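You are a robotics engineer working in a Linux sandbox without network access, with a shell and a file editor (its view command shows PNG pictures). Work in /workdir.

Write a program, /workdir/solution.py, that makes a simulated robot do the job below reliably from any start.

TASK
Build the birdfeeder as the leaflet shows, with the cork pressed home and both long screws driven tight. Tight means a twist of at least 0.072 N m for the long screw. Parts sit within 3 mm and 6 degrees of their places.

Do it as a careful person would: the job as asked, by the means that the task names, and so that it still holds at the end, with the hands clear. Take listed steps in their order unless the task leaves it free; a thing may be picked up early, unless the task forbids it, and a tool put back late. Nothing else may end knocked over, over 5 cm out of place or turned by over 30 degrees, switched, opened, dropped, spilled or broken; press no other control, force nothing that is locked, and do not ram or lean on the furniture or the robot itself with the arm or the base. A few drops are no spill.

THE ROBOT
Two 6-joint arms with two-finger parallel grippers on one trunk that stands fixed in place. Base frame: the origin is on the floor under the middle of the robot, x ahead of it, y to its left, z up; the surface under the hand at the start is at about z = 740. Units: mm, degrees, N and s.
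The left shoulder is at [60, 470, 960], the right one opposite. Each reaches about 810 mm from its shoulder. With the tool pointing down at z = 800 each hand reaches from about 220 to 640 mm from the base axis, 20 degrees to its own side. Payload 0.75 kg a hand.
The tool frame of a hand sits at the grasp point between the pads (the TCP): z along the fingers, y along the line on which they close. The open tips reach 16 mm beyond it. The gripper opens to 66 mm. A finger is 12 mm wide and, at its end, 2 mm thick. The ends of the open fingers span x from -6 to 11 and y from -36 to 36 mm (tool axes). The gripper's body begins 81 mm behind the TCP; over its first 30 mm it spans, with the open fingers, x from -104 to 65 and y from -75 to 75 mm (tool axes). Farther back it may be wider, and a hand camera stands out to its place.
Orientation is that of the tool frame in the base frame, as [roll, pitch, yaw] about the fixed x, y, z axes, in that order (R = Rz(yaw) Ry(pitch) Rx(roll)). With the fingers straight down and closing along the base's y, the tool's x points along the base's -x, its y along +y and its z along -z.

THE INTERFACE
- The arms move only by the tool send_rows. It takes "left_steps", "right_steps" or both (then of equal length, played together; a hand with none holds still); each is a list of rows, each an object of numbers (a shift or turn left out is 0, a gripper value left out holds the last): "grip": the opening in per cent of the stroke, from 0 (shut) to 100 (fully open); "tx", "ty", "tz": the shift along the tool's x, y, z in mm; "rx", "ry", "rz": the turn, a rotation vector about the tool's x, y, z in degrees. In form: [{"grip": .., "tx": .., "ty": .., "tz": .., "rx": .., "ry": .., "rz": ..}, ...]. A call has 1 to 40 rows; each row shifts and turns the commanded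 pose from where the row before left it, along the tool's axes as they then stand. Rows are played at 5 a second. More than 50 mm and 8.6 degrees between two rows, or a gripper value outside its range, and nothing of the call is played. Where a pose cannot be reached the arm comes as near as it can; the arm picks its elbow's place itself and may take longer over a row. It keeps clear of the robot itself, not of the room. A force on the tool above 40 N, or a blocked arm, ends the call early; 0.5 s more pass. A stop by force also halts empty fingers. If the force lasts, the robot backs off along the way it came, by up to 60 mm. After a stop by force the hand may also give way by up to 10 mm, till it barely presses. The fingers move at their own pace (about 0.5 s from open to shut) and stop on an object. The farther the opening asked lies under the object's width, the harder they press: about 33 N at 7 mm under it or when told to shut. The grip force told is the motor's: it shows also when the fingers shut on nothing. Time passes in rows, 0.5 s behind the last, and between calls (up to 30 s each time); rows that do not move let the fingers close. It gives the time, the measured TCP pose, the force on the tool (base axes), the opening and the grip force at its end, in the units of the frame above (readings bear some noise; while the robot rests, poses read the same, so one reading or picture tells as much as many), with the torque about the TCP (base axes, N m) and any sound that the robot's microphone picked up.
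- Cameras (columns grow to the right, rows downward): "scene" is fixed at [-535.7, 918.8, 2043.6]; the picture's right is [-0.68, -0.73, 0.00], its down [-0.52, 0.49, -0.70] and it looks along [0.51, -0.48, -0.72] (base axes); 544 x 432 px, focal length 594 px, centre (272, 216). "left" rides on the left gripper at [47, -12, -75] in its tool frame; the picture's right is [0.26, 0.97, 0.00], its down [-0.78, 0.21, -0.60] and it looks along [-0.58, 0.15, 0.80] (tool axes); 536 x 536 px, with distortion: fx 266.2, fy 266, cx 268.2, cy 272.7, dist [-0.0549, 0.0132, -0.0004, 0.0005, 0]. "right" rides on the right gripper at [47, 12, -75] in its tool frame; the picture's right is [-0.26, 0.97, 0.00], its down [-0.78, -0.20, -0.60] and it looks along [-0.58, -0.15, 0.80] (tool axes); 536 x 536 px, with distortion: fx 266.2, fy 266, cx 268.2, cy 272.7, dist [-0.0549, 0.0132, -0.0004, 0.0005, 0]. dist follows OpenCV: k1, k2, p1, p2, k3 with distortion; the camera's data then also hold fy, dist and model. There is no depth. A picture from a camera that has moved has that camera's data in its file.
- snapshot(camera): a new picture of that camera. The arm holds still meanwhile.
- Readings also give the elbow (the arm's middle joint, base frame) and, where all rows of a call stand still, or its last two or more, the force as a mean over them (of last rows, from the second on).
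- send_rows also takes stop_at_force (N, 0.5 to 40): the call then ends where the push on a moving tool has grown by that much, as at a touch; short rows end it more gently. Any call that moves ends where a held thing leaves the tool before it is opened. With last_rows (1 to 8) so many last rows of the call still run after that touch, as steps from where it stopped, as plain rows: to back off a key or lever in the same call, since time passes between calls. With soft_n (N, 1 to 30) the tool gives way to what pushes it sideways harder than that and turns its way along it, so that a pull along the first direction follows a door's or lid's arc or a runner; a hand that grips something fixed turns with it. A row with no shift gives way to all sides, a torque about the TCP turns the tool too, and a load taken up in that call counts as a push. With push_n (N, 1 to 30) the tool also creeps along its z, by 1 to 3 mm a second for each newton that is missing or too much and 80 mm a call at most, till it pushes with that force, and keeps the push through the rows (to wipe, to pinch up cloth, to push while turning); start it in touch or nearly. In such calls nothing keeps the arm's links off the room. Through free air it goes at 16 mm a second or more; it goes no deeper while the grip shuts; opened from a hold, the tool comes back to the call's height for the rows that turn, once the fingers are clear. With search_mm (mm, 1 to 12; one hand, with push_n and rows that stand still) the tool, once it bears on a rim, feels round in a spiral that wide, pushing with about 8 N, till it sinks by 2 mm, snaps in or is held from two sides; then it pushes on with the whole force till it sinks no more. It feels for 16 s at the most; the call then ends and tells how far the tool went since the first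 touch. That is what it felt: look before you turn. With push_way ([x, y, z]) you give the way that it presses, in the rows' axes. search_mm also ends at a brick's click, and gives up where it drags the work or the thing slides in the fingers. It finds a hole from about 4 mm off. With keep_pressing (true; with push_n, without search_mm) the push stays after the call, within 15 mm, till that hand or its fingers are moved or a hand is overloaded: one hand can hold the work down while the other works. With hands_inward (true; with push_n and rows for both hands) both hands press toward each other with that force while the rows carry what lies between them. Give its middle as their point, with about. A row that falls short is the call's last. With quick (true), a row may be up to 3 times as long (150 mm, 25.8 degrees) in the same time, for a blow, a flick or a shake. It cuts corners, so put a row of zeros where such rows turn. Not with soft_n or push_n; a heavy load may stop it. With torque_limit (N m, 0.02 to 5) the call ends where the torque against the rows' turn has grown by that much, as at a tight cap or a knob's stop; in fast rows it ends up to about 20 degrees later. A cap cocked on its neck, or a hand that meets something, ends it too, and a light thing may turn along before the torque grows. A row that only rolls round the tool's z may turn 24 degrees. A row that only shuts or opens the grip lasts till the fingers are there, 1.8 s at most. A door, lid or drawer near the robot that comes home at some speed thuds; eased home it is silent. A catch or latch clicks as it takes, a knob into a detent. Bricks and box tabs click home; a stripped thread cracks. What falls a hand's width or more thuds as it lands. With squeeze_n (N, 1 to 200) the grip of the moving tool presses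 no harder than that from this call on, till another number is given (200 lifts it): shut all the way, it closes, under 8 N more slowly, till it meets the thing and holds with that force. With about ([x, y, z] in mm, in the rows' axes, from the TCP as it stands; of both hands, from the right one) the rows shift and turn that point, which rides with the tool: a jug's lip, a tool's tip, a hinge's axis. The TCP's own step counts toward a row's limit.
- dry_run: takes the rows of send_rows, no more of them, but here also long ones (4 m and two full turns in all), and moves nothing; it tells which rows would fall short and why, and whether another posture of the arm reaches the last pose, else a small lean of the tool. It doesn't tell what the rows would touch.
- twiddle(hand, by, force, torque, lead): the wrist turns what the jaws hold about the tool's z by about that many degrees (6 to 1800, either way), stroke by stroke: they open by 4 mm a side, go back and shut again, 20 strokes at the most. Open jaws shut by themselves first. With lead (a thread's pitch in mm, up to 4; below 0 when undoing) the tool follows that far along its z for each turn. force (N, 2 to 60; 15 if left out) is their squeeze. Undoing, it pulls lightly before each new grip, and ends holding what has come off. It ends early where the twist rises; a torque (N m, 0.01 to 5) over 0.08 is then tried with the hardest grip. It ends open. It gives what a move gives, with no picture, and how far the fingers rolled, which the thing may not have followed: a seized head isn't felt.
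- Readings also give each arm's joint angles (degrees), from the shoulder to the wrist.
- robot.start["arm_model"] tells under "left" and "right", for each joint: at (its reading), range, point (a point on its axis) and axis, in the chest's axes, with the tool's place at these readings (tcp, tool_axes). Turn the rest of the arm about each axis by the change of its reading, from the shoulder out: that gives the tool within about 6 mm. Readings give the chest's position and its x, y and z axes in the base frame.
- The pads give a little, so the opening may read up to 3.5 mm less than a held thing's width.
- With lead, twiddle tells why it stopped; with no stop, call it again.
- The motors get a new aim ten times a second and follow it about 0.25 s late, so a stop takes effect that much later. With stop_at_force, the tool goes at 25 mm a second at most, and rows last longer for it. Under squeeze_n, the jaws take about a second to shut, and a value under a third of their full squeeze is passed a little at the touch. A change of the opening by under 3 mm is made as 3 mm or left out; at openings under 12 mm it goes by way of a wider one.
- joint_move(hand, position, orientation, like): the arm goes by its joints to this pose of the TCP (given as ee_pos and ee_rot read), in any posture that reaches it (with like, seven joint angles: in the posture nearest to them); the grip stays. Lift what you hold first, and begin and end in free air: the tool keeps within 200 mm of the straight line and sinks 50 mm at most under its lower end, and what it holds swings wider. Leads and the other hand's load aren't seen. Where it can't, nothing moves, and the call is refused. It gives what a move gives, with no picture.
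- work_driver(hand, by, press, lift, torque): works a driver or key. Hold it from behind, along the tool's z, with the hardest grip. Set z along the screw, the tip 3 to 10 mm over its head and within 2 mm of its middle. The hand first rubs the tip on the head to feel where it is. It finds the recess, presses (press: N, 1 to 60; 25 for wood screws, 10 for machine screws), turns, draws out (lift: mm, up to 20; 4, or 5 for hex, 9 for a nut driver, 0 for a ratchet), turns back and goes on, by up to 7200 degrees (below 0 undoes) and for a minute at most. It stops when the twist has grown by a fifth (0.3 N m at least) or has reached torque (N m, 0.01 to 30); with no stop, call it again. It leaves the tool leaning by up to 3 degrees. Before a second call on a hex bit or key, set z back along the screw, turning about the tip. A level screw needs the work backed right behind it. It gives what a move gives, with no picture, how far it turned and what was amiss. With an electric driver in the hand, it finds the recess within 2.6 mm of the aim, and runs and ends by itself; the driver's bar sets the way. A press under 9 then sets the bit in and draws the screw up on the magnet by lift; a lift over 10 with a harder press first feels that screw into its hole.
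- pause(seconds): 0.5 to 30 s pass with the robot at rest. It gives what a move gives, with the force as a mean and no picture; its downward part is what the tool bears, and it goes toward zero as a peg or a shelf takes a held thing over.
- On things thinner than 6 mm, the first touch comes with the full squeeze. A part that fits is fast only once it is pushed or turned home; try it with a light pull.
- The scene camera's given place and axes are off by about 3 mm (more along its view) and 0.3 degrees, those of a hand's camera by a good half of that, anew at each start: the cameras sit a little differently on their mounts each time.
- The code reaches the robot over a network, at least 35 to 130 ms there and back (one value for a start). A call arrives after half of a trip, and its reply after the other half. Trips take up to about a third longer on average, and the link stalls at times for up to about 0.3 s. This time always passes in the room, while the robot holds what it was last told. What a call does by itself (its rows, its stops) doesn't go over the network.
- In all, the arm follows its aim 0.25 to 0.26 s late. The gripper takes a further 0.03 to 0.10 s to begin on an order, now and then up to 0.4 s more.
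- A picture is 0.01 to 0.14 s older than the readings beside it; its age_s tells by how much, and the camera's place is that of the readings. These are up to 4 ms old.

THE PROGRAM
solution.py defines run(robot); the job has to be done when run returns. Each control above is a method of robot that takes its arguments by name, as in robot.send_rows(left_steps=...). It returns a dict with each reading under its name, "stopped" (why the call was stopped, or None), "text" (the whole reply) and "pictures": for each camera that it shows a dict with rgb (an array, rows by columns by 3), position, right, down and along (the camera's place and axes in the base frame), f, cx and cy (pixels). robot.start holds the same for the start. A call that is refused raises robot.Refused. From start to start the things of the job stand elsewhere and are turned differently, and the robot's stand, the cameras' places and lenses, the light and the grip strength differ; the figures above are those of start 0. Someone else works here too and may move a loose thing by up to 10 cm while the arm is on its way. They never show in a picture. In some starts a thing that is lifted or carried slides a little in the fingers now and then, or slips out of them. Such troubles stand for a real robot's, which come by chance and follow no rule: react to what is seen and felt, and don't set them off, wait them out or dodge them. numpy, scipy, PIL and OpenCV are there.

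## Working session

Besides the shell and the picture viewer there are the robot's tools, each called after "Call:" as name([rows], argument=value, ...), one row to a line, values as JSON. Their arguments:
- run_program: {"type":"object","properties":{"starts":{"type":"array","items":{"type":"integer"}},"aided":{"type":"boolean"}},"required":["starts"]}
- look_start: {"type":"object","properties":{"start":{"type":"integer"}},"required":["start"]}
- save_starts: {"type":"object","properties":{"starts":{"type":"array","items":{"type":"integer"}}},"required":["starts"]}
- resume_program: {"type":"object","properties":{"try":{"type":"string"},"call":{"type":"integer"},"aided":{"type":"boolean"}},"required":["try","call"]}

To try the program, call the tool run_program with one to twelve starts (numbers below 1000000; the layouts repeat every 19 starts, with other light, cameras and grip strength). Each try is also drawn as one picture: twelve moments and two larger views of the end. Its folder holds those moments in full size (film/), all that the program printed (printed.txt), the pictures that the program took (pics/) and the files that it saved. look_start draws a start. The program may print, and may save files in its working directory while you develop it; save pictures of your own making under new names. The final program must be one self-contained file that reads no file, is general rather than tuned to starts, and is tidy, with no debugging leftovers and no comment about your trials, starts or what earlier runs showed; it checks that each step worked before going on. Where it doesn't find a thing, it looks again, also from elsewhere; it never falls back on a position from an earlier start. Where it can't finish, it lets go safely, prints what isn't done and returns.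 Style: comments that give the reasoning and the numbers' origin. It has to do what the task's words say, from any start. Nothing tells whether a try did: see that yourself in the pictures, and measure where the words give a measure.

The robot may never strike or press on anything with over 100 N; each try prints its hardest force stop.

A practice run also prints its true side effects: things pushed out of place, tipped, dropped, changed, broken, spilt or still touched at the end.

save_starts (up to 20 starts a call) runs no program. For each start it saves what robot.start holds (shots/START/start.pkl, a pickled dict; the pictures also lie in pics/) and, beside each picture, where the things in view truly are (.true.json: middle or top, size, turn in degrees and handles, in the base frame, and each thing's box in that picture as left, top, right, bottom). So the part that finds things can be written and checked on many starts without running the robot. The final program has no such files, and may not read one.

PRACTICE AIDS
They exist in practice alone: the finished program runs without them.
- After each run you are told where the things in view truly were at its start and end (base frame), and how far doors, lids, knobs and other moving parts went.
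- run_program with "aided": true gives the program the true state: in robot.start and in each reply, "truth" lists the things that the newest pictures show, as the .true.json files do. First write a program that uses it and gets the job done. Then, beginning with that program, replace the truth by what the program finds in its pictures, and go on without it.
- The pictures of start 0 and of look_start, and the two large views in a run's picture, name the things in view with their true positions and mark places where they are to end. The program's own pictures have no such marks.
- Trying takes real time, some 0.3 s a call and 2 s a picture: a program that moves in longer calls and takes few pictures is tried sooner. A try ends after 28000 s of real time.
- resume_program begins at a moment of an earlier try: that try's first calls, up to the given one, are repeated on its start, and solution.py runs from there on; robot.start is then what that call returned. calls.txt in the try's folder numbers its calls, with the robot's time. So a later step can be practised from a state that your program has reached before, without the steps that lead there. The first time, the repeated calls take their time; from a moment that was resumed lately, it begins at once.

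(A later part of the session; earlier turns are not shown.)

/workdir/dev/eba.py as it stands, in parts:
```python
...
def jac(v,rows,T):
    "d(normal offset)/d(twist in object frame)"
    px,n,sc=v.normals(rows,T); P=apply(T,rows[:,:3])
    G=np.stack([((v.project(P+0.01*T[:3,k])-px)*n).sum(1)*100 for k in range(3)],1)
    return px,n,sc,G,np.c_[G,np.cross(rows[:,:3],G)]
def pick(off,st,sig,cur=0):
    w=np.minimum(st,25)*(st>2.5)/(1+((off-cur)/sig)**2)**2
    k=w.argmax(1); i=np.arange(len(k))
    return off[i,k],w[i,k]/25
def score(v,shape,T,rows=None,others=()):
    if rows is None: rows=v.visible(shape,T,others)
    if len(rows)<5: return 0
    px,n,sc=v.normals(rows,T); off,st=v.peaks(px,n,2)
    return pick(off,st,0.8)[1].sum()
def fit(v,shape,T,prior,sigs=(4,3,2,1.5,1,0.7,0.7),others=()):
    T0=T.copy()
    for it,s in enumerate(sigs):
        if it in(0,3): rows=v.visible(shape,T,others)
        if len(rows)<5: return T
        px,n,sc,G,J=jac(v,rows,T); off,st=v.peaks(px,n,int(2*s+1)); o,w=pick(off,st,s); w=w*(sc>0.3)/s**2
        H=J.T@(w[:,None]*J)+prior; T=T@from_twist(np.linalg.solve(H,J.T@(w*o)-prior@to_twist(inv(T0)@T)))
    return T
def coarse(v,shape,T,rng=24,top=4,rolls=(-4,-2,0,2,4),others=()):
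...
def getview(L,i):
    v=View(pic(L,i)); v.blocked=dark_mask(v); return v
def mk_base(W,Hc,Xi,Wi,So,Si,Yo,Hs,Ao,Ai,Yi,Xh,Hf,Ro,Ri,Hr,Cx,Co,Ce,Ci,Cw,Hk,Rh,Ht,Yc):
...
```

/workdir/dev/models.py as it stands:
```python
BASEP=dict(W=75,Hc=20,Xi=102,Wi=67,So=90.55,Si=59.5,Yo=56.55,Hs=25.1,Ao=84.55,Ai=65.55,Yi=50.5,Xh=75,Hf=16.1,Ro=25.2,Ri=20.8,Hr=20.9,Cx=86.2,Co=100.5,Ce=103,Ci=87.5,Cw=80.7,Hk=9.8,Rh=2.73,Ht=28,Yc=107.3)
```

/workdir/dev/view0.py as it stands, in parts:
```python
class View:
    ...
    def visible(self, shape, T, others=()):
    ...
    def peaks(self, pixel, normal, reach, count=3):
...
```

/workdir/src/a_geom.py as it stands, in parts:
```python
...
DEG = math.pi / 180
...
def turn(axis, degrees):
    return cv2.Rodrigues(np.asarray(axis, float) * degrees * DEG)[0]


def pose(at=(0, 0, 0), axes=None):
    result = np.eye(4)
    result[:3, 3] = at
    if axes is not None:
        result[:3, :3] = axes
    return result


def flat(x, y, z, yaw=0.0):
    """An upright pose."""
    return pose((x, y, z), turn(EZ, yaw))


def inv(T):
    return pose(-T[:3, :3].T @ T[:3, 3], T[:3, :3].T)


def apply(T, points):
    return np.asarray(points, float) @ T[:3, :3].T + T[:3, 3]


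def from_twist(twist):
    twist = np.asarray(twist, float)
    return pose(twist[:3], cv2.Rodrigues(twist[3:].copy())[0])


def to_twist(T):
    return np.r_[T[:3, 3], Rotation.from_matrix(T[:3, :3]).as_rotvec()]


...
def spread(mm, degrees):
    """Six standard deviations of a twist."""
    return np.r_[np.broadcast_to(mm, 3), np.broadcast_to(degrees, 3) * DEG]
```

Call:
run_program(starts=[9,6], aided=true)

```text
start 9: the program ran to its end; ended at 314 s after 348 calls; force stops 0; side effects: none; picture: runs/005_start9/film.png
truly, at the start (base frame, mm): feeder base middle [366.0, -57.0, 754.0], turned -94.0 degrees; seed wedge middle [198.0, 43.0, 756.0], turned -91.0 degrees; feeder gable middle [414.0, 361.0, 790.0], turned -69.0 degrees; clear pane middle [410.0, 215.0, 782.0], turned -90.0 degrees; feeder perch middle [188.0, 228.0, 746.0], turned -92.0 degrees; feeder gable middle [259.0, 395.0, 790.0], turned -65.0 degrees; clear pane middle [470.0, 215.0, 782.0], turned -90.0 degrees; feeder perch middle [324.0, 230.0, 746.0], turned -92.0 degrees; green feeder roof middle [251.0, -312.0, 761.0], turned -89.0 degrees; feeder hanger middle [408.0, -365.0, 771.0], turned -74.0 degrees; filler cork middle [418.0, -236.0, 752.0], turned -179.0 degrees; long screw middle [480.0, -210.0, 812.0], turned -90.0 degrees; long screw middle [480.0, -260.0, 812.0], turned -90.0 degrees; electric cross screwdriver middle [479.0, -383.0, 899.0], turned -90.0 degrees; way bar (green end pushed in: it drives in; red: o middle [474.0, -383.0, 848.0], slid to 5.0 (shut -5.0, open 5.0); electric cross screwdriver shaft middle [480.0, -383.0, 795.0], turned to 0.0 degrees (shut 0.0, open 360.0)
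truly, at the end (base frame, mm): feeder base middle [366.0, -57.0, 754.0], turned -94.0 degrees; seed wedge middle [198.0, 43.0, 756.0], turned -91.0 degrees; feeder gable middle [414.0, 361.0, 790.0], turned -69.0 degrees; clear pane middle [410.0, 215.0, 782.0], turned -90.0 degrees; feeder perch middle [188.0, 228.0, 746.0], turned -92.0 degrees; feeder gable middle [259.0, 395.0, 790.0], turned -65.0 degrees; clear pane middle [470.0, 215.0, 782.0], turned -90.0 degrees; feeder perch middle [324.0, 230.0, 746.0], turned -92.0 degrees; green feeder roof middle [251.0, -312.0, 761.0], turned -89.0 degrees; feeder hanger middle [408.0, -365.0, 771.0], turned -74.0 degrees; filler cork middle [418.0, -236.0, 752.0], turned -179.0 degrees; long screw middle [480.0, -210.0, 812.0], turned -90.0 degrees; long screw middle [480.0, -260.0, 812.0], turned -90.0 degrees; electric cross screwdriver middle [479.0, -383.0, 899.0], turned -90.0 degrees; way bar (green end pushed in: it drives in; red: o middle [474.0, -383.0, 848.0], slid to 5.0 (shut -5.0, open 5.0); cross screwdriver middle [480.0, -466.0, 841.0], turned -90.0 degrees
truly, parts that move: way bar (green end pushed in: it drives in; red: o slides from -5 (shut) to 5 (open) mm: 5 at the start, 5 to 5 on the way, 5 at the end; electric cross screwdriver shaft turns from 0 (shut) to 360 (open) degrees: 0 at the start, 0 to 0 on the way, 0 at the end

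start 6: the program ran to its end; ended at 349 s after 348 calls; force stops 0; side effects: none; picture: runs/005_start6/film.png
truly, at the start (base frame, mm): feeder base middle [438.0, -23.0, 754.0], turned -90.0 degrees; seed wedge middle [247.0, 4.0, 756.0], turned -106.0 degrees; feeder gable middle [499.0, 350.0, 790.0], turned -83.0 degrees; clear pane middle [460.0, 215.0, 782.0], turned -90.0 degrees; feeder perch middle [394.0, 224.0, 746.0], turned -95.0 degrees; feeder gable middle [273.0, 407.0, 790.0], turned -118.0 degrees; clear pane middle [520.0, 215.0, 782.0], turned -90.0 degrees; feeder perch middle [349.0, 240.0, 756.0], turned -90.0 degrees; green feeder roof middle [333.0, -361.0, 761.0], turned -113.0 degrees; feeder hanger middle [708.0, -209.0, 771.0], turned 23.0 degrees; filler cork middle [390.0, -194.0, 752.0], turned 177.0 degrees; long screw middle [530.0, -210.0, 812.0], turned -90.0 degrees; long screw middle [530.0, -260.0, 812.0], turned -90.0 degrees; electric cross screwdriver middle [529.0, -383.0, 899.0], turned -90.0 degrees; way bar (green end pushed in: it drives in; red: o middle [524.0, -383.0, 848.0], slid to 5.0 (shut -5.0, open 5.0); electric cross screwdriver shaft middle [530.0, -383.0, 795.0], turned to 0.0 degrees (shut 0.0, open 360.0)
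truly, at the end (base frame, mm): feeder base middle [438.0, -23.0, 754.0], turned -90.0 degrees; seed wedge middle [247.0, 4.0, 756.0], turned -106.0 degrees; feeder gable middle [499.0, 350.0, 790.0], turned -83.0 degrees; clear pane middle [460.0, 215.0, 782.0], turned -90.0 degrees; feeder perch middle [394.0, 224.0, 746.0], turned -95.0 degrees; feeder gable middle [273.0, 407.0, 790.0], turned -118.0 degrees; feeder perch middle [349.0, 240.0, 756.0], turned -90.0 degrees; green feeder roof middle [333.0, -361.0, 761.0], turned -113.0 degrees; feeder hanger middle [708.0, -209.0, 771.0], turned 23.0 degrees; filler cork middle [390.0, -194.0, 752.0], turned 177.0 degrees; long screw middle [530.0, -210.0, 812.0], turned -90.0 degrees; long screw middle [530.0, -260.0, 812.0], turned -90.0 degrees; electric cross screwdriver middle [529.0, -383.0, 899.0], turned -90.0 degrees; way bar (green end pushed in: it drives in; red: o middle [524.0, -383.0, 848.0], slid to 5.0 (shut -5.0, open 5.0); cross screwdriver middle [530.0, -466.0, 841.0], turned -90.0 degrees; electric cross screwdriver shaft middle [530.0, -383.0, 795.0], turned to 0.0 degrees (shut 0.0, open 360.0)
truly, parts that move: way bar (green end pushed in: it drives in; red: o slides from -5 (shut) to 5 (open) mm: 5 at the start, 5 to 5 on the way, 5 at the end; electric cross screwdriver shaft turns from 0 (shut) to 360 (open) degrees: 0 at the start, 0 to 0 on the way, 0 at the end
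```

```bash
cd /workdir; cat > dev/kin0.py <<'E'
L1=math.hypot(300,60); OFF=math.atan2(60,300); 
def ee(r,h): return pose(r[h+'_ee_pos'],Rotation.from_euler('xyz',r[h+'_ee_rot'],degrees=True).as_matrix())
def joints(r,h): return np.array(r[h+'_joint angles'])[[0,1,3,4,5,6]]
def chain(h,q):
    "returns TCP pose, joint points, axes"
    s=1 if h=='left' else -1
    T=pose((60,470*s,960)); pts=[];axs=[]
    for ax,off,qq in zip([(0,0,-s),(0,1,0),(0,1,0),(0,0,-s),(0,1,0),(0,0,-s)],[(0,0,0),(0,0,0),(60,0,300),(0,0,0),(0,0,300),(0,0,0)],q):
        T=T@pose(off); pts.append(T[:3,3]); axs.append(T[:3,:3]@ax); T=T@pose(axes=turn(ax,qq))
    return T@pose((0,0,199.8)),np.array(pts),np.array(axs)
def jacobian(h,q):
    T,p,a=chain(h,q); return np.r_[np.cross(a,T[:3,3]-p).T,a.T]*DEG
def ik(h,T,q):
    q=np.array(q,float)
    for _ in range(8):
        C=chain(h,q)[0]; e=np.r_[T[:3,3]-C[:3,3],Rotation.from_matrix(T[:3,:3]@C[:3,:3].T).as_rotvec()]
        q+=np.linalg.solve(jacobian(h,q),e)
    return q
E
cat > dev/k1.py <<'E'
exec(open('/workdir/dev/eba.py').read()); exec(open('/workdir/dev/kin0.py').read())
L=pickle.load(open('/workdir/runs/005_start9/log.pkl','rb'))
for i in (0,2,5,200,203):
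    r=L[i][2]
    if 't' not in r: r=L[i-1][2]
    for h in('left','right'): print(h,joints(r,h),to_twist(inv(ee(r,h))@chain(h,joints(r,h))[0])*[1,1,1,57.3,57.3,57.3])
C=None;n=0
for i,(nm,k,r) in enumerate(L):
    if nm=='joint_move' and k['hand']=='left':
        C=pose(k['position'],Rotation.from_euler('xyz',k['orientation'],degrees=True).as_matrix()); n+=1
    if nm=='send_rows' and 'left_steps' in k:
        for row in k['left_steps']: C=C@pose([row.get(a,0) for a in('tx','ty','tz')])
    if C is None or 't' not in r: continue
    if nm=='send_rows' and 'grip' in k.get('left_steps',[{'grip':0}])[0]: continue
    if 8<n<38: continue
    q=ik('left',ee(r,'left'),joints(r,'left')); qc=ik('left',C,q)
    tau=(jacobian('left',q)/DEG).T@np.r_[np.array(r['left_force'])/1000,r['left_wrist_torque']]
    if nm=='send_rows' and i%2: continue
    print(i,nm[:5],r['t'],'pos',np.array(r['left_ee_pos']),'cmd',C[:3,3].round(),'lag',qc-q,'tau',tau)
    if n>38: break
E
python3 dev/k1.py
```

```text
left [60.3 14.8 70.7  0.1 95.8 59.9] [-0.05 -0.58  0.38 -0.08  0.04  0.1 ]
right [32.4  5.9 93.5  0.  81.8 32.3] [-0.2   0.55  0.2  -0.06  0.11 -0.1 ]
left [ 72.4  35.4  49.7 -16.2  96.3  29.2] [-0.11 -0.22  0.04 -0.03  0.02 -0.01]
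right [ 20.4 -29.1 118.   -0.1  91.8  40. ] [-0.42  0.46 -0.39  0.03 -0.03 -0.1 ]
left [ 70.    3.9 106.1 -10.1  56.   -2.8] [-0.62  0.03 -0.23  0.02 -0.05  0.11]
right [ 20.4 -29.1 118.1  -0.1  91.8  40. ] [-0.32  0.4  -0.17 -0.01  0.05 -0.1 ]
left [46.3 30.2 70.7 -0.1 81.4 46.4] [-0.33 -0.64  0.24 -0.03  0.01 -0.01]
right [ 20.4 -29.5 118.4  -0.2  92.   40.3] [-0.35  0.25 -0.14  0.03  0.06  0.01]
left [45.9 29.1 72.5 -0.1 80.7 45.9] [ 0.11 -0.26  0.01 -0.02  0.03  0.1 ]
right [ 20.4 -29.5 118.4  -0.2  92.   40.3] [-0.35  0.25 -0.14  0.03  0.06  0.01]
2 joint 2.6 pos [ 268.9   -4.9 1003.6] cmd [ 271.   -7. 1014.] lag [ 0.08 -0.5  -1.   -0.55 -0.14 -0.44] tau [-1.23  2.26  4.82  0.29  3.63  0.13]
3 pause 3.7 pos [ 269.5   -5.3 1003.9] cmd [ 271.   -7. 1014.] lag [ 0.03 -0.6  -0.81 -0.28 -0.16 -0.48] tau [-1.03  1.31  4.15  0.27  3.48  0.11]
5 joint 5.7 pos [227.9  93.9 960.8] cmd [230.  94. 972.] lag [-0.37 -1.59  0.17  0.2  -0.59 -0.39] tau [ 0.46  0.61 -2.81  0.01 -2.01  0.08]
6 pause 6.7 pos [227.8  94.2 960.6] cmd [230.  94. 972.] lag [-0.35 -1.53  0.06  0.18 -0.52 -0.28] tau [ 0.57 -0.08 -3.26 -0.01 -1.98  0.07]
8 joint 7.9 pos [245.4 133.5 950.6] cmd [246. 134. 960.] lag [-0.22 -1.48  0.09  0.16 -0.25  0.49] tau [ 0.35 -0.28 -3.23 -0.2  -1.83 -0.19]
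9 pause 8.9 pos [245.2 133.6 950.5] cmd [246. 134. 960.] lag [-0.24 -1.51  0.12  0.14 -0.35  0.39] tau [ 0.31 -0.06 -2.89 -0.22 -1.69 -0.21]
11 joint 10.8 pos [ 459.6  189.5 1009.5] cmd [ 463.  187. 1020.] lag [-0.05 -0.51 -0.9   0.15 -0.29 -0.47] tau [ 0.19  0.37  3.35 -0.05  2.3   0.12]
12 pause 11.9 pos [ 459.7  189.2 1009.8] cmd [ 463.  187. 1020.] lag [-0.03 -0.52 -0.83  0.02 -0.3  -0.32] tau [ 0.35  1.28  3.61 -0.01  2.11  0.1 ]
14 joint 14.2 pos [266.   45.8 930.4] cmd [267.  42. 939.] lag [ 0.2  -0.34 -1.06 -0.36  0.37  0.43] tau [-0.52  1.42  3.9   0.26  2.4  -0.12]
15 pause 15.2 pos [266.2  45.7 930.5] cmd [267.  42. 939.] lag [ 0.19 -0.34 -1.05 -0.31  0.4   0.3 ] tau [-0.45  0.54  3.45  0.2   2.5  -0.12]
17 joint 17.2 pos [312.3  85.3 893.8] cmd [315.  84. 907.] lag [-0.24 -1.7   0.09  0.32 -0.33 -0.57] tau [-0.42  0.03 -3.32  0.32 -1.81  0.05]
18 pause 18.3 pos [312.3  85.5 893.8] cmd [315.  84. 907.] lag [-0.21 -1.64 -0.03  0.15 -0.21 -0.37] tau [ 0.05  0.43 -2.93  0.37 -1.61  0.02]
20 joint 20.4 pos [252.  -17.9 975.9] cmd [252. -22. 986.] lag [ 0.23 -0.46 -1.04 -0.29 -0.08  0.37] tau [-1.68  1.22  3.98  0.03  2.76 -0.11]
21 pause 21.5 pos [252.  -18.1 976. ] cmd [252. -22. 986.] lag [ 0.23 -0.5  -0.96 -0.29 -0.13  0.38] tau [-0.91  0.67  2.95  0.01  2.25 -0.16]
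23 joint 24.2 pos [433.1 173.2 982.9] cmd [435. 171. 992.] lag [-0.1  -0.47 -1.03  0.41  0.19 -0.57] tau [ 0.68  0.9   3.46 -0.44  2.47  0.15]
24 pause 25.2 pos [433.1 173.1 983. ] cmd [435. 171. 992.] lag [-0.12 -0.54 -0.9   0.44  0.07 -0.43] tau [ 0.9   0.83  2.79 -0.2   1.92  0.18]
129 joint 117.2 pos [395.6 122.  940.6] cmd [400. 120. 950.] lag [-0.34 -0.4  -1.18  0.33  0.22 -0.39] tau [-0.01  1.28  4.15 -0.03  2.68  0.13]
130 send_ 118.0 pos [395.7 121.8 941.9] cmd [400. 120. 952.] lag [-0.32 -0.62 -0.96  0.25  0.01 -0.45] tau [0.25 1.1  3.83 0.07 2.48 0.07]
132 send_ 119.5 pos [396.1 121.3 946. ] cmd [400. 120. 956.] lag [-0.33 -0.72 -0.75  0.25 -0.08 -0.46] tau [0.35 0.96 3.83 0.1  2.61 0.08]
134 send_ 121.0 pos [396.1 122.  947.7] cmd [400. 120. 960.] lag [-0.27 -0.89 -0.93  0.25 -0.02 -0.39] tau [0.13 1.86 3.74 0.05 2.07 0.13]
136 send_ 122.5 pos [396.6 121.7 951.8] cmd [400. 120. 964.] lag [-0.25 -0.98 -0.76  0.25 -0.1  -0.37] tau [ 0.    1.6   3.32 -0.03  1.86  0.08]
138 send_ 124.1 pos [397.  121.4 952.9] cmd [400. 120. 964.] lag [-0.21 -1.   -0.52  0.18 -0.26 -0.32] tau [0.38 0.17 1.29 0.09 1.08 0.04]
140 send_ 125.6 pos [398.3 119.9 952.6] cmd [400. 120. 960.] lag [-0.23 -0.9   0.04  0.19 -0.35 -0.35] tau [ 0.22 -1.27 -2.03  0.05 -0.96  0.08]
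142 send_ 127.1 pos [398.4 120.1 949.4] cmd [400. 120. 956.] lag [-0.21 -0.76 -0.03  0.19 -0.28 -0.33] tau [ 0.02 -1.81 -2.09 -0.02 -0.73  0.08]
144 send_ 128.7 pos [398.4 120.4 945.9] cmd [400. 120. 952.] lag [-0.21 -0.66 -0.1   0.27 -0.24 -0.35] tau [ 0.22 -1.6  -1.91  0.07 -0.73  0.13]
146 send_ 130.2 pos [398.9 119.7 943.7] cmd [400. 120. 948.] lag [-0.2  -0.62  0.19  0.2  -0.35 -0.33] tau [ 0.26 -1.77 -1.22  0.06 -0.05  0.11]
148 send_ 131.7 pos [399.  119.7 940.2] cmd [400. 120. 944.] lag [-0.19 -0.62  0.29  0.2  -0.45 -0.32] tau [-0.06 -1.6  -1.24 -0.05 -0.13  0.08]
150 send_ 133.2 pos [398.4 120.2 935.6] cmd [400. 120. 940.] lag [-0.2  -0.49 -0.05  0.2  -0.24 -0.34] tau [-0.08 -1.89 -1.62 -0.   -0.31  0.1 ]
152 send_ 134.8 pos [397.7 121.2 932.2] cmd [400. 120. 940.] lag [-0.17 -0.69 -0.37  0.19 -0.14 -0.31] tau [0.57 0.08 1.13 0.28 0.81 0.12]
154 send_ 136.3 pos [397.2 121.9 934.1] cmd [400. 120. 944.] lag [-0.16 -0.9  -0.44  0.18 -0.28 -0.28] tau [0.29 1.46 3.88 0.17 2.36 0.11]
156 send_ 137.8 pos [396.9 122.1 935.3] cmd [400. 120. 948.] lag [-0.16 -1.03 -0.78  0.18  0.04 -0.28] tau [0.16 1.   2.7  0.08 1.62 0.08]
158 send_ 139.4 pos [397.2 121.8 938.2] cmd [402. 120. 950.] lag [-0.33 -0.77 -1.03  0.18  0.03 -0.45] tau [0.32 1.48 3.53 0.13 2.08 0.14]
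160 send_ 140.9 pos [401.9 121.9 941. ] cmd [406. 120. 950.] lag [-0.27 -0.53 -0.88  0.2  -0.08 -0.39] tau [-0.31  1.18  4.2  -0.08  2.8   0.17]
162 send_ 142.4 pos [405.3 121.8 940.1] cmd [410. 120. 950.] lag [-0.32 -0.47 -1.13  0.2   0.12 -0.44] tau [0.27 1.59 4.58 0.14 2.96 0.14]
164 send_ 144.0 pos [409.  121.5 940.4] cmd [414. 120. 950.] lag [-0.37 -0.45 -1.11  0.21  0.08 -0.49] tau [-0.12  1.37  4.17 -0.04  2.72  0.11]
166 send_ 145.5 pos [412.4 120.6 941.1] cmd [414. 120. 950.] lag [-0.14 -1.04  0.02  0.14 -0.39 -0.25] tau [ 0.4  -0.95 -0.66  0.14 -0.01  0.06]
168 send_ 147.0 pos [410.7 122.3 936.8] cmd [410. 120. 950.] lag [ 0.19 -1.62  0.14  0.15 -0.36  0.08] tau [-0.29 -0.88 -3.37 -0.15 -2.34  0.  ]
170 send_ 148.6 pos [407.6 123.5 932.5] cmd [406. 120. 950.] lag [ 0.36 -2.06  0.03  0.14 -0.23  0.36] tau [-0.08 -0.37 -3.95 -0.15 -3.01 -0.15]
172 send_ 150.1 pos [403.5 122.7 933.3] cmd [402. 120. 950.] lag [ 0.29 -2.13  0.29  0.13 -0.42  0.39] tau [-0.12  0.04 -3.84 -0.17 -3.15 -0.17]
174 send_ 151.6 pos [399.4 122.8 933. ] cmd [398. 120. 950.] lag [ 0.3  -2.11  0.18  0.12 -0.33  0.4 ] tau [-0.25 -0.7  -4.41 -0.18 -3.18 -0.12]
176 send_ 153.2 pos [395.  123.  932.9] cmd [394. 120. 950.] lag [ 0.26 -2.08  0.09  0.17 -0.34  0.25] tau [-0.39 -0.17 -3.9  -0.3  -3.02 -0.15]
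178 send_ 154.7 pos [391.1 122.9 933.1] cmd [390. 120. 950.] lag [ 0.27 -2.   -0.02  0.16 -0.17  0.26] tau [-0.19 -0.38 -4.18 -0.22 -3.12 -0.16]
180 send_ 156.2 pos [389.  123.2 932.7] cmd [390. 120. 950.] lag [ 0.11 -1.68 -0.64  0.15  0.12  0.1 ] tau [ 0.01  0.73 -1.42 -0.08 -1.55 -0.1 ]
182 send_ 157.7 pos [390.  122.1 936.5] cmd [394. 120. 950.] lag [-0.24 -1.14 -0.77  0.16 -0.14 -0.25] tau [0.17 2.01 3.03 0.06 1.36 0.06]
184 send_ 159.3 pos [392.6 120.7 941.1] cmd [398. 120. 950.] lag [-0.47 -0.54 -0.85  0.17 -0.1  -0.6 ] tau [0.17 1.22 4.2  0.09 2.74 0.1 ]
186 send_ 160.8 pos [395.9 120.2 940.8] cmd [400. 118. 950.] lag [-0.24 -0.5  -0.96  0.18 -0.02 -0.36] tau [0.06 1.68 4.25 0.04 2.56 0.07]
188 send_ 162.3 pos [397.5 118.  940.9] cmd [400. 114. 950.] lag [ 0.04 -0.45 -1.03  0.18 -0.01 -0.08] tau [-0.23  1.28  4.1  -0.15  2.68 -0.04]
190 send_ 163.9 pos [398.5 114.8 940.9] cmd [400. 110. 950.] lag [ 0.19 -0.46 -1.    0.18 -0.03  0.17] tau [-0.41  1.2   4.02 -0.26  2.66 -0.15]
192 send_ 165.4 pos [398.9 111.2 940.5] cmd [400. 106. 950.] lag [ 0.28 -0.51 -0.98  0.1  -0.06  0.28] tau [-0.09  1.04  3.88 -0.15  2.66 -0.13]
194 send_ 166.9 pos [398.9 108.6 940.7] cmd [400. 106. 950.] lag [ 0.05 -0.87 -0.34  0.17 -0.28  0.13] tau [ 0.02 -0.33  0.36 -0.05  0.56 -0.06]
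196 send_ 168.5 pos [398.4 109.1 938.5] cmd [400. 110. 950.] lag [-0.27 -1.54  0.36  0.16 -0.44 -0.18] tau [ 0.44 -1.09 -2.72  0.17 -1.68  0.05]
198 send_ 170.0 pos [397.2 112.6 932.9] cmd [400. 114. 950.] lag [-0.41 -2.09  0.16  0.14 -0.27 -0.51] tau [ 0.26 -0.32 -4.21  0.18 -3.27  0.16]
200 send_ 171.5 pos [398.  117.1 933. ] cmd [400. 118. 950.] lag [-0.28 -2.18  0.3   0.09 -0.39 -0.37] tau [ 0.52 -0.63 -4.2   0.3  -3.07  0.14]
202 send_ 173.1 pos [397.4 120.6 932.9] cmd [400. 122. 950.] lag [-0.37 -2.17  0.25  0.1  -0.35 -0.47] tau [ 0.16 -0.54 -4.22  0.12 -3.1   0.11]
204 send_ 174.6 pos [398.1 125.4 933. ] cmd [400. 126. 950.] lag [-0.26 -2.14  0.21  0.12 -0.33 -0.36] tau [ 0.01 -0.57 -4.51  0.09 -3.3   0.18]
206 send_ 176.1 pos [397.1 129.  933.4] cmd [400. 130. 950.] lag [-0.38 -2.04  0.09  0.12 -0.32 -0.48] tau [ 0.48 -0.1  -3.84  0.23 -2.98  0.12]
208 send_ 177.6 pos [398.  132.2 933.8] cmd [400. 130. 950.] lag [-0.07 -1.74 -0.33  0.21 -0.26 -0.19] tau [-0.34  1.62  0.52 -0.16 -0.46  0.04]
210 send_ 179.2 pos [399.  130.9 937.1] cmd [400. 126. 950.] lag [ 0.24 -1.13 -0.67  0.21 -0.25  0.12] tau [-0.56  1.57  2.97 -0.28  1.55 -0.08]
212 send_ 180.7 pos [398.9 127.1 941. ] cmd [400. 122. 950.] lag [ 0.27 -0.56 -0.84  0.14 -0.16  0.36] tau [-0.6   1.44  4.11 -0.37  2.55 -0.18]
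214 send_ 182.2 pos [401.6 122.3 926.6] cmd [400. 120. 930.] lag [ 0.27 -0.56  0.26  0.14 -0.41  0.34] tau [-0.25 -1.79 -1.33 -0.16 -0.14 -0.1 ]
215 pause 183.3 pos [401.4 122.5 925.9] cmd [400. 120. 930.] lag [ 0.27 -0.53  0.08  0.14 -0.26  0.34] tau [ 0.39 -1.84 -1.43  0.07 -0.19 -0.12]
216 pause 184.4 pos [401.3 122.5 925.6] cmd [400. 120. 930.] lag [ 0.23 -0.58  0.11  0.21 -0.31  0.29] tau [-0.26 -1.65 -1.32 -0.12 -0.19 -0.09]
217 pause 185.4 pos [401.2 122.6 925.4] cmd [400. 120. 930.] lag [ 0.26 -0.61  0.12  0.14 -0.36  0.33] tau [-0.16 -1.64 -1.01 -0.18  0.07 -0.08]
218 pause 186.6 pos [400.8 122.5 925.3] cmd [400. 120. 930.] lag [ 0.22 -0.58  0.04  0.14 -0.31  0.29] tau [-0.17 -1.14 -0.72 -0.13  0.03 -0.07]
219 pause 192.2 pos [400.4 122.7 924.2] cmd [400. 120. 930.] lag [ 0.2  -0.64 -0.06  0.14 -0.28  0.28] tau [-0.01 -1.43 -0.68 -0.11  0.22 -0.09]
220 joint 194.0 pos [ 251.5  399.1 1057.6] cmd [ 250.  400. 1060.] lag [-0.33 -0.55 -0.08  0.24  0.3  -0.12] tau [ 0.19 -0.27 -2.24  0.26 -1.23  0.15]
```

```bash
cd /workdir; cat > dev/k2.py <<'E'
exec(open('/workdir/dev/eba.py').read()); exec(open('/workdir/dev/kin0.py').read()); exec(open('/workdir/dev/models.py').read())
sh=mk_base(**BASEP)
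for run in sys.argv[1:]:
    L=pickle.load(open(f'/workdir/runs/{run}/log.pkl','rb'))
    t=[t for t in L[0][2]['truth'] if t['name']=='feeder base'][0]; B=flat(*t['centre'][:2],740,t['yaw'])
    out=[];corr={'left':[],'right':[]}
    for i,(nm,k,r) in enumerate(L):
        if nm=='snapshot' and L[i-1][0]=='pause':
            h=k['camera']; v=getview(L,i); c=np.median(corr[h],0) if len(corr[h])>2 else np.zeros(6)
            T0=inv(v.given@from_twist(c))@B
            C=[fit(v,sh,T,np.diag(1/spread(5,3)**2)) for T in (coarse(v,sh,T0,16,4,(-2,0,2)) if len(corr[h])>2 else coarse(v,sh,T0,26,6,(-5,-3,-1,1,3,5)))]
            S=[score(v,sh,T) for T in C]; T=C[np.argmax(S)]
            T=fit(v,sh,T,np.diag(1/spread(5,3)**2),(1,.7,.5,.5,.5))
            rows=v.visible(sh,T); px,n,sc,G,J=jac(v,rows,T); o,w=pick(*v.peaks(px,n,2),0.5); q=score(v,sh,T)/len(rows)
            tw=to_twist(inv(v.given)@B@inv(T))
            if q>0.45: corr[h].append(tw)
            out.append(dict(i=i,h=h,T=T,H=J.T@(w[:,None]*J),q=q,given=v.given,r=L[i-1][2],r0=L[i-2][2],k=L[i-2][1],B=B))
            if i%4==0: print(i,h,round(q,2),len(rows),tw*[1,1,1,57.3,57.3,57.3],to_twist(inv(ee(L[i-1][2],h))@v.given)*[1,1,1,57.3,57.3,57.3])
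    pickle.dump(out,open(f'/workdir/tmp/cal_{run}.pkl','wb'))
E
export OMP_NUM_THREADS=1 OPENBLAS_NUM_THREADS=1; python3 dev/k2.py 005_start9 > tmp/o1 & python3 dev/k2.py 005_start6 > tmp/o2; wait; cat tmp/o1 tmp/o2
```

```text
4 left 0.85 1016 [12.82  0.19  0.6   4.41  0.11 -1.16] [ 46.75 -11.56 -76.05 -31.09 -24.06  72.43]
16 left 0.89 570 [10.57  4.88  1.82  4.67  1.68 -0.79] [ 46.57 -11.76 -76.11 -31.16 -23.98  72.46]
28 left 0.35 1105 [ 7.25 -6.76 -2.05 -0.99 -2.4  -3.84] [ 47.02 -12.19 -76.26 -31.18 -24.05  72.42]
40 left 0.8 1134 [10.49 -2.22 -5.74  2.89 -0.95 -3.95] [ 46.94 -12.03 -76.32 -31.18 -23.96  72.35]
52 left 0.82 757 [ 8.81  2.29 -5.9   2.85 -0.68 -4.05] [ 46.82 -12.02 -76.31 -31.2  -24.02  72.44]
64 left 0.82 1098 [10.36 -5.91 -7.88  0.72 -2.55 -3.89] [ 47.4  -12.02 -76.21 -31.21 -23.98  72.39]
76 left 0.78 489 [ 7.21 -2.67 -3.96  1.81  1.25 -5.02] [ 46.79 -11.93 -76.25 -31.11 -24.02  72.42]
88 left 0.84 1030 [11.79  0.12 -3.45  3.69  0.77 -3.23] [ 46.82 -11.72 -76.36 -31.11 -24.03  72.42]
100 left 0.41 1071 [ -7.93 -11.4  -10.3   -2.78   1.26  -1.45] [ 46.89 -11.88 -76.62 -31.22 -24.06  72.42]
232 right 0.86 1149 [-0.64  1.28 -3.09  1.53  0.11  0.09] [ 48.    12.5  -74.18 -25.65 -33.4  100.78]
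244 right 0.83 1116 [-1.71  0.86 -0.67  0.9  -1.31  0.46] [ 48.37  12.51 -74.59 -25.68 -33.35 100.79]
256 right 0.87 1238 [ 0.94  0.14 -2.51  0.79 -0.01  0.93] [ 48.24  12.52 -74.5  -25.58 -33.39 100.76]
268 right 0.84 1157 [-1.54 -0.98 -3.64  0.22  0.18  1.4 ] [ 47.56  13.03 -74.33 -25.62 -33.3  100.83]
280 right 0.85 978 [-2.56  0.16 -1.23  1.43 -1.05  0.34] [ 48.1   12.92 -74.04 -25.65 -33.34 100.78]
292 right 0.83 1222 [-1.88 -0.48 -4.92  0.11  1.36  0.9 ] [ 47.85  12.61 -73.85 -25.7  -33.31 100.76]
304 right 0.83 1183 [ 4.12  1.46  0.98  0.   -1.71 -0.94] [ 47.01  11.88 -74.58 -25.65 -33.42 100.73]
316 right 0.83 1042 [ 1.07 -4.3  -3.45 -1.51  0.89  0.87] [ 46.95  12.89 -73.95 -25.73 -33.29 100.8 ]
328 right 0.85 1016 [ 2.27  2.91  0.08  0.76 -1.57 -0.62] [ 47.14  11.79 -74.19 -25.73 -33.43 100.82]
4 left 0.84 1214 [ 4.23 -0.64  2.79  2.14 -1.8   1.89] [ 47.51 -12.76 -76.54 -31.19 -23.9   72.45]
16 left 0.84 1156 [ 4.12  1.61  2.94  2.26 -1.04  1.87] [ 47.53 -12.87 -76.38 -31.17 -23.91  72.4 ]
28 left 0.85 1150 [ 2.94  1.    4.98 -1.31 -1.32  2.94] [ 47.14 -11.63 -76.42 -31.25 -24.03  72.46]
40 left 0.86 609 [ 3.17  0.21  4.24  0.01 -1.64  3.75] [ 47.34 -11.41 -76.28 -31.12 -23.94  72.48]
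52 left 0.88 629 [ 3.69  1.17  4.61  0.06 -0.55  3.7 ] [ 47.41 -12.01 -76.58 -31.18 -23.99  72.44]
64 left 0.86 993 [ 2.65  1.31  3.47  0.51 -0.11  3.36] [ 47.59 -12.03 -76.22 -31.21 -23.92  72.41]
76 left 0.84 1233 [ 5.16 -0.12  3.17  1.83 -1.71  2.7 ] [ 47.52 -12.64 -76.08 -31.19 -23.82  72.44]
88 left 0.89 1125 [ 4.98  0.37  5.08 -0.58 -0.94  3.5 ] [ 47.25 -11.72 -76.32 -31.26 -23.99  72.45]
100 left 0.81 1158 [ 4.13 -0.79  3.1   2.05 -1.89  2.83] [ 47.38 -12.66 -76.51 -31.27 -23.93  72.48]
232 right 0.87 1199 [1.06 1.11 2.76 0.76 0.08 1.13] [ 48.11  12.29 -74.19 -25.76 -33.38 100.78]
244 right 0.85 1215 [ 3.23  1.33  2.16 -0.26  0.6   1.23] [ 48.12  12.04 -74.2  -25.78 -33.38 100.76]
256 right 0.77 1187 [ 1.77  2.59  2.53 -0.89 -0.73  0.85] [ 48.42  12.29 -74.46 -25.73 -33.36 100.7 ]
268 right 0.68 538 [-9.46  0.71  7.38  2.24  0.69  2.26] [ 47.37  12.15 -74.2  -25.73 -33.35 100.77]
280 right 0.83 998 [ 1.72  2.04  2.86 -0.19 -0.43  1.34] [ 48.23  12.26 -74.53 -25.75 -33.43 100.78]
292 right 0.86 1197 [1.6  0.86 1.53 0.76 0.65 0.96] [ 47.85  11.69 -74.04 -25.7  -33.38 100.72]
304 right 0.85 1044 [ 1.75  2.48  2.39  1.34 -0.6  -0.02] [ 46.84  11.9  -74.27 -25.76 -33.26 100.84]
316 right 0.84 1211 [ 1.14  0.26  2.98 -0.72  0.88  0.92] [ 47.54  12.68 -73.92 -25.65 -33.43 100.75]
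328 right 0.85 1183 [ 1.85  2.45  3.28 -0.31 -0.16  1.28] [ 48.39  12.24 -74.35 -25.69 -33.35 100.73]
```

```bash
cd /workdir; cat > dev/k3.py <<'E'
exec(open('/workdir/dev/eba.py').read()); exec(open('/workdir/dev/kin0.py').read())
from scipy.optimize import least_squares
def grav(h,q):
    T,p,a=chain(h,q)
    ms=[(0.8,(p[1]+p[2])/2,2),(0.6,(p[2]+p[4])/2,4),(0.9,apply(T,[0,0,-120]),6)]
    tau=np.zeros(6)
    for m,c,n in ms: tau[:n]+=(np.cross(c-p[:n],[0,0,-9.81*m/1000])*a[:n]).sum(1)
    return tau
for run in ('005_start9','005_start6'):
  D=pickle.load(open(f'/workdir/tmp/cal_{run}.pkl','rb'))
  for h in('left','right'):
    d=[x for x in D if x['h']==h and x['q']>0.76]
    Mn=from_twist(np.mean([to_twist(inv(ee(x['r'],h))@x['given']) for x in d],0))
    dd=np.array([x['given'][:3,3]-(ee(x['r'],h)@Mn)[:3,3] for x in d]); 
    for x in d:
        x['qq']=ik(h,x['given']@inv(Mn),joints(x['r'],h)); x['g']=grav(h,x['qq'])
        C=pose(x['k']['position'],Rotation.from_euler('xyz',x['k']['orientation'],degrees=True).as_matrix()); x['lag']=ik(h,C,x['qq'])-x['qq']
    lag=np.array([x['lag'] for x in d]); G=np.array([x['g'] for x in d])
    print(run,h,len(d),'cam-ee',dd.mean(0),dd.std(0))
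    sg=np.zeros_like(lag)
    for j in range(6):
        A=np.c_[G[:,j],np.ones(len(d))] if j in(1,2) else G[:,j:j+1]+1e-9
        c=np.linalg.lstsq(A,lag[:,j],rcond=None)[0]; e=lag[:,j]-A@c; sg[:,j]=np.sign(e)
        print('  lag',j,c,'|e|',np.abs(e).mean().round(2),np.abs(e).std().round(2),'g',G[:,j].min().round(2),G[:,j].max().round(2))
    for name,use in [('off',[0,1,5]),('off+flex',[0,1,2,5]),('off+flex+lashg',[0,1,2,3,5]),('off+flex+lashm',[0,1,2,4,5]),('off+flex+lashg+geo',[0,1,2,3,5,6,7])]:
        def res(p,show=False):
            P=np.zeros((8,6)); P[use]=p.reshape(-1,6); R=[]
            for x,s in zip(d,sg):
                q=x['qq']+P[0]+P[2]*x['g']+P[3]*np.tanh(x['g']/0.03)+P[4]*s+P[7]*np.sin(x['qq']*DEG)
                C=from_twist(P[6]*[1,1,1,DEG,DEG,DEG])@chain(h,q)[0]@Mn@from_twist(P[1]*[1,1,1,DEG,DEG,DEG])
                B=x['B']@from_twist(P[5]*[1,1,0,0,0,DEG])
                R.append(to_twist(C@x['T']@inv(B)@C@inv(C)) if 0 else to_twist(inv(C)@B@inv(x['T']))*[1,1,1,57.3,57.3,57.3])
            R=np.array(R)
            if show: return R,P
            pr=P/np.array([[3]*6,[2,2,2,.3,.3,.3],[2]*6,[2]*6,[2]*6,[.4]*6,[3,3,3,.5,.5,.5],[1]*6])
            return np.r_[(R/[.5,.5,.5,.15,.15,.15]).ravel(),pr[use].ravel()]
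        s=least_squares(res,np.zeros(6*len(use)),loss='soft_l1'); R,P=res(s.x,True)
        print(' ',name,'rms',np.sqrt((R**2).mean(0)))
        if name in('off+flex+lashg','off+flex+lashm'):
            for u in use[:-1]: print('      ',u,P[u])
E
python3 dev/k3.py
```

```text
005_start9 left 27 cam-ee [0.16 0.09 0.04] [0.24 0.34 0.2 ]
  lag 0 [58205713.31] |e| 0.19 0.09 g 0.0 0.0
  lag 1 [ 0.18 -2.25] |e| 0.49 0.26 g 2.6 7.69
  lag 2 [-1.23  3.87] |e| 0.44 0.25 g 3.21 3.72
  lag 3 [-1.21] |e| 0.16 0.12 g -0.23 0.25
  lag 4 [-1.36] |e| 0.16 0.11 g -0.11 0.33
  lag 5 [84167179.08] |e| 0.43 0.16 g -0.0 0.0
  off rms [0.3  0.48 0.29 0.06 0.05 0.07]
  off+flex rms [0.31 0.48 0.27 0.05 0.05 0.07]
  off+flex+lashg rms [0.3  0.47 0.27 0.05 0.05 0.07]
       0 [-2.14  0.13 -0.1   3.9   2.5   0.31]
       1 [ 1.07 -1.8  -2.35 -0.22  0.12  0.06]
       2 [ 0.   -0.02  0.02 -0.3  -0.23 -0.  ]
       3 [-0.    0.06 -0.05 -0.02  0.02  0.  ]
  off+flex+lashm rms [0.31 0.43 0.24 0.05 0.05 0.07]
       0 [-2.14  0.08 -0.44  3.9   2.52  0.32]
       1 [ 1.06 -1.88 -2.33 -0.22  0.12  0.06]
       2 [-0.   -0.    0.09 -0.39 -0.15 -0.  ]
       4 [ 0.   -0.01  0.03 -0.    0.01 -0.01]
  off+flex+lashg+geo rms [0.24 0.34 0.2  0.04 0.05 0.05]
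005_start9 right 35 cam-ee [-0.21 -0.17 -0.08] [0.29 0.4  0.17]
  lag 0 [12412650.96] |e| 0.29 0.1 g 0.0 0.0
  lag 1 [ 0.13 -1.33] |e| 0.37 0.21 g 2.07 8.14
  lag 2 [-1.32  3.85] |e| 0.33 0.26 g 3.04 3.76
  lag 3 [-1.43] |e| 0.13 0.1 g -0.31 0.2
  lag 4 [-0.67] |e| 0.14 0.13 g -0.19 0.32
  lag 5 [-15763712.02] |e| 0.27 0.16 g -0.0 0.0
  off rms [0.33 0.39 0.27 0.08 0.06 0.05]
  off+flex rms [0.3  0.38 0.29 0.06 0.05 0.04]
  off+flex+lashg rms [0.31 0.38 0.29 0.06 0.05 0.04]
       0 [-0.95  0.11 -0.26  1.57  1.25 -0.85]
       1 [ 1.1  -1.25 -2.24 -0.25 -0.18 -0.17]
       2 [-0.   -0.    0.04 -0.84 -0.14 -0.  ]
       3 [-0.    0.05 -0.12  0.02 -0.01  0.  ]
  off+flex+lashm rms [0.28 0.36 0.28 0.06 0.05 0.04]
       0 [-0.96  0.12 -0.56  1.56  1.28 -0.85]
       1 [ 1.15 -1.31 -2.11 -0.25 -0.17 -0.17]
       2 [-0.    0.    0.09 -0.73 -0.25 -0.  ]
       4 [0.02 0.01 0.03 0.   0.01 0.01]
  off+flex+lashg+geo rms [0.21 0.21 0.18 0.04 0.03 0.03]
005_start6 left 36 cam-ee [0.02 0.27 0.03] [0.39 0.21 0.2 ]
  lag 0 [2005748.66] |e| 0.18 0.1 g 0.0 0.0
  lag 1 [ 0.11 -1.54] |e| 0.47 0.26 g 2.17 8.4
  lag 2 [-1.45  4.39] |e| 0.32 0.2 g 3.14 3.7
  lag 3 [-1.14] |e| 0.16 0.14 g -0.34 0.26
  lag 4 [-0.38] |e| 0.14 0.12 g -0.07 0.33
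  lag 5 [36797344.17] |e| 0.35 0.15 g -0.0 0.0
  off rms [0.29 0.4  0.25 0.06 0.05 0.04]
  off+flex rms [0.28 0.37 0.25 0.06 0.05 0.04]
  off+flex+lashg rms [0.28 0.37 0.25 0.06 0.05 0.04]
       0 [ 0.24 -0.13  0.5  -1.88  0.45 -1.64]
       1 [-0.16  0.05  1.89  0.11 -0.11 -0.05]
       2 [ 0.    0.01 -0.09  0.06  0.12  0.  ]
       3 [-0.   -0.06  0.22  0.   -0.01  0.  ]
  off+flex+lashm rms [0.27 0.37 0.26 0.06 0.05 0.04]
       0 [ 0.24 -0.18  0.74 -1.88  0.45 -1.64]
       1 [-0.18  0.04  1.89  0.11 -0.11 -0.05]
       2 [-0.    0.01 -0.1   0.09  0.12  0.  ]
       4 [-0.    0.01  0.01 -0.    0.01 -0.01]
  off+flex+lashg+geo rms [0.22 0.29 0.26 0.05 0.04 0.03]
005_start6 right 35 cam-ee [-0.02 -0.18 -0.06] [0.36 0.25 0.17]
  lag 0 [31894492.28] |e| 0.25 0.11 g 0.0 0.0
  lag 1 [ 0.12 -1.49] |e| 0.34 0.25 g 2.77 8.06
  lag 2 [-0.89  2.47] |e| 0.4 0.21 g 2.96 3.78
  lag 3 [-1.33] |e| 0.12 0.11 g -0.28 0.33
  lag 4 [-0.64] |e| 0.16 0.11 g -0.19 0.34
  lag 5 [-14033388.15] |e| 0.28 0.17 g -0.0 0.0
  off rms [0.35 0.53 0.32 0.05 0.07 0.04]
  off+flex rms [0.34 0.47 0.34 0.06 0.06 0.03]
  off+flex+lashg rms [0.34 0.47 0.34 0.06 0.05 0.03]
       0 [-0.49  0.08 -0.35  1.5   0.31 -0.72]
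       1 [ 0.53  1.07  2.55  0.12 -0.02 -0.04]
       2 [ 0.   -0.    0.11 -0.36 -0.2  -0.  ]
       3 [-0.    0.03 -0.16 -0.01 -0.04 -0.  ]
  off+flex+lashm rms [0.34 0.47 0.32 0.06 0.05 0.03]
       0 [-0.49  0.09 -0.49  1.49  0.29 -0.71]
       1 [ 0.54  0.98  2.65  0.13 -0.01 -0.03]
       2 [ 0.   -0.    0.1  -0.43 -0.25 -0.  ]
       4 [ 0.01  0.01  0.   -0.    0.02 -0.01]
  off+flex+lashg+geo rms [0.26 0.29 0.23 0.04 0.05 0.03]
```

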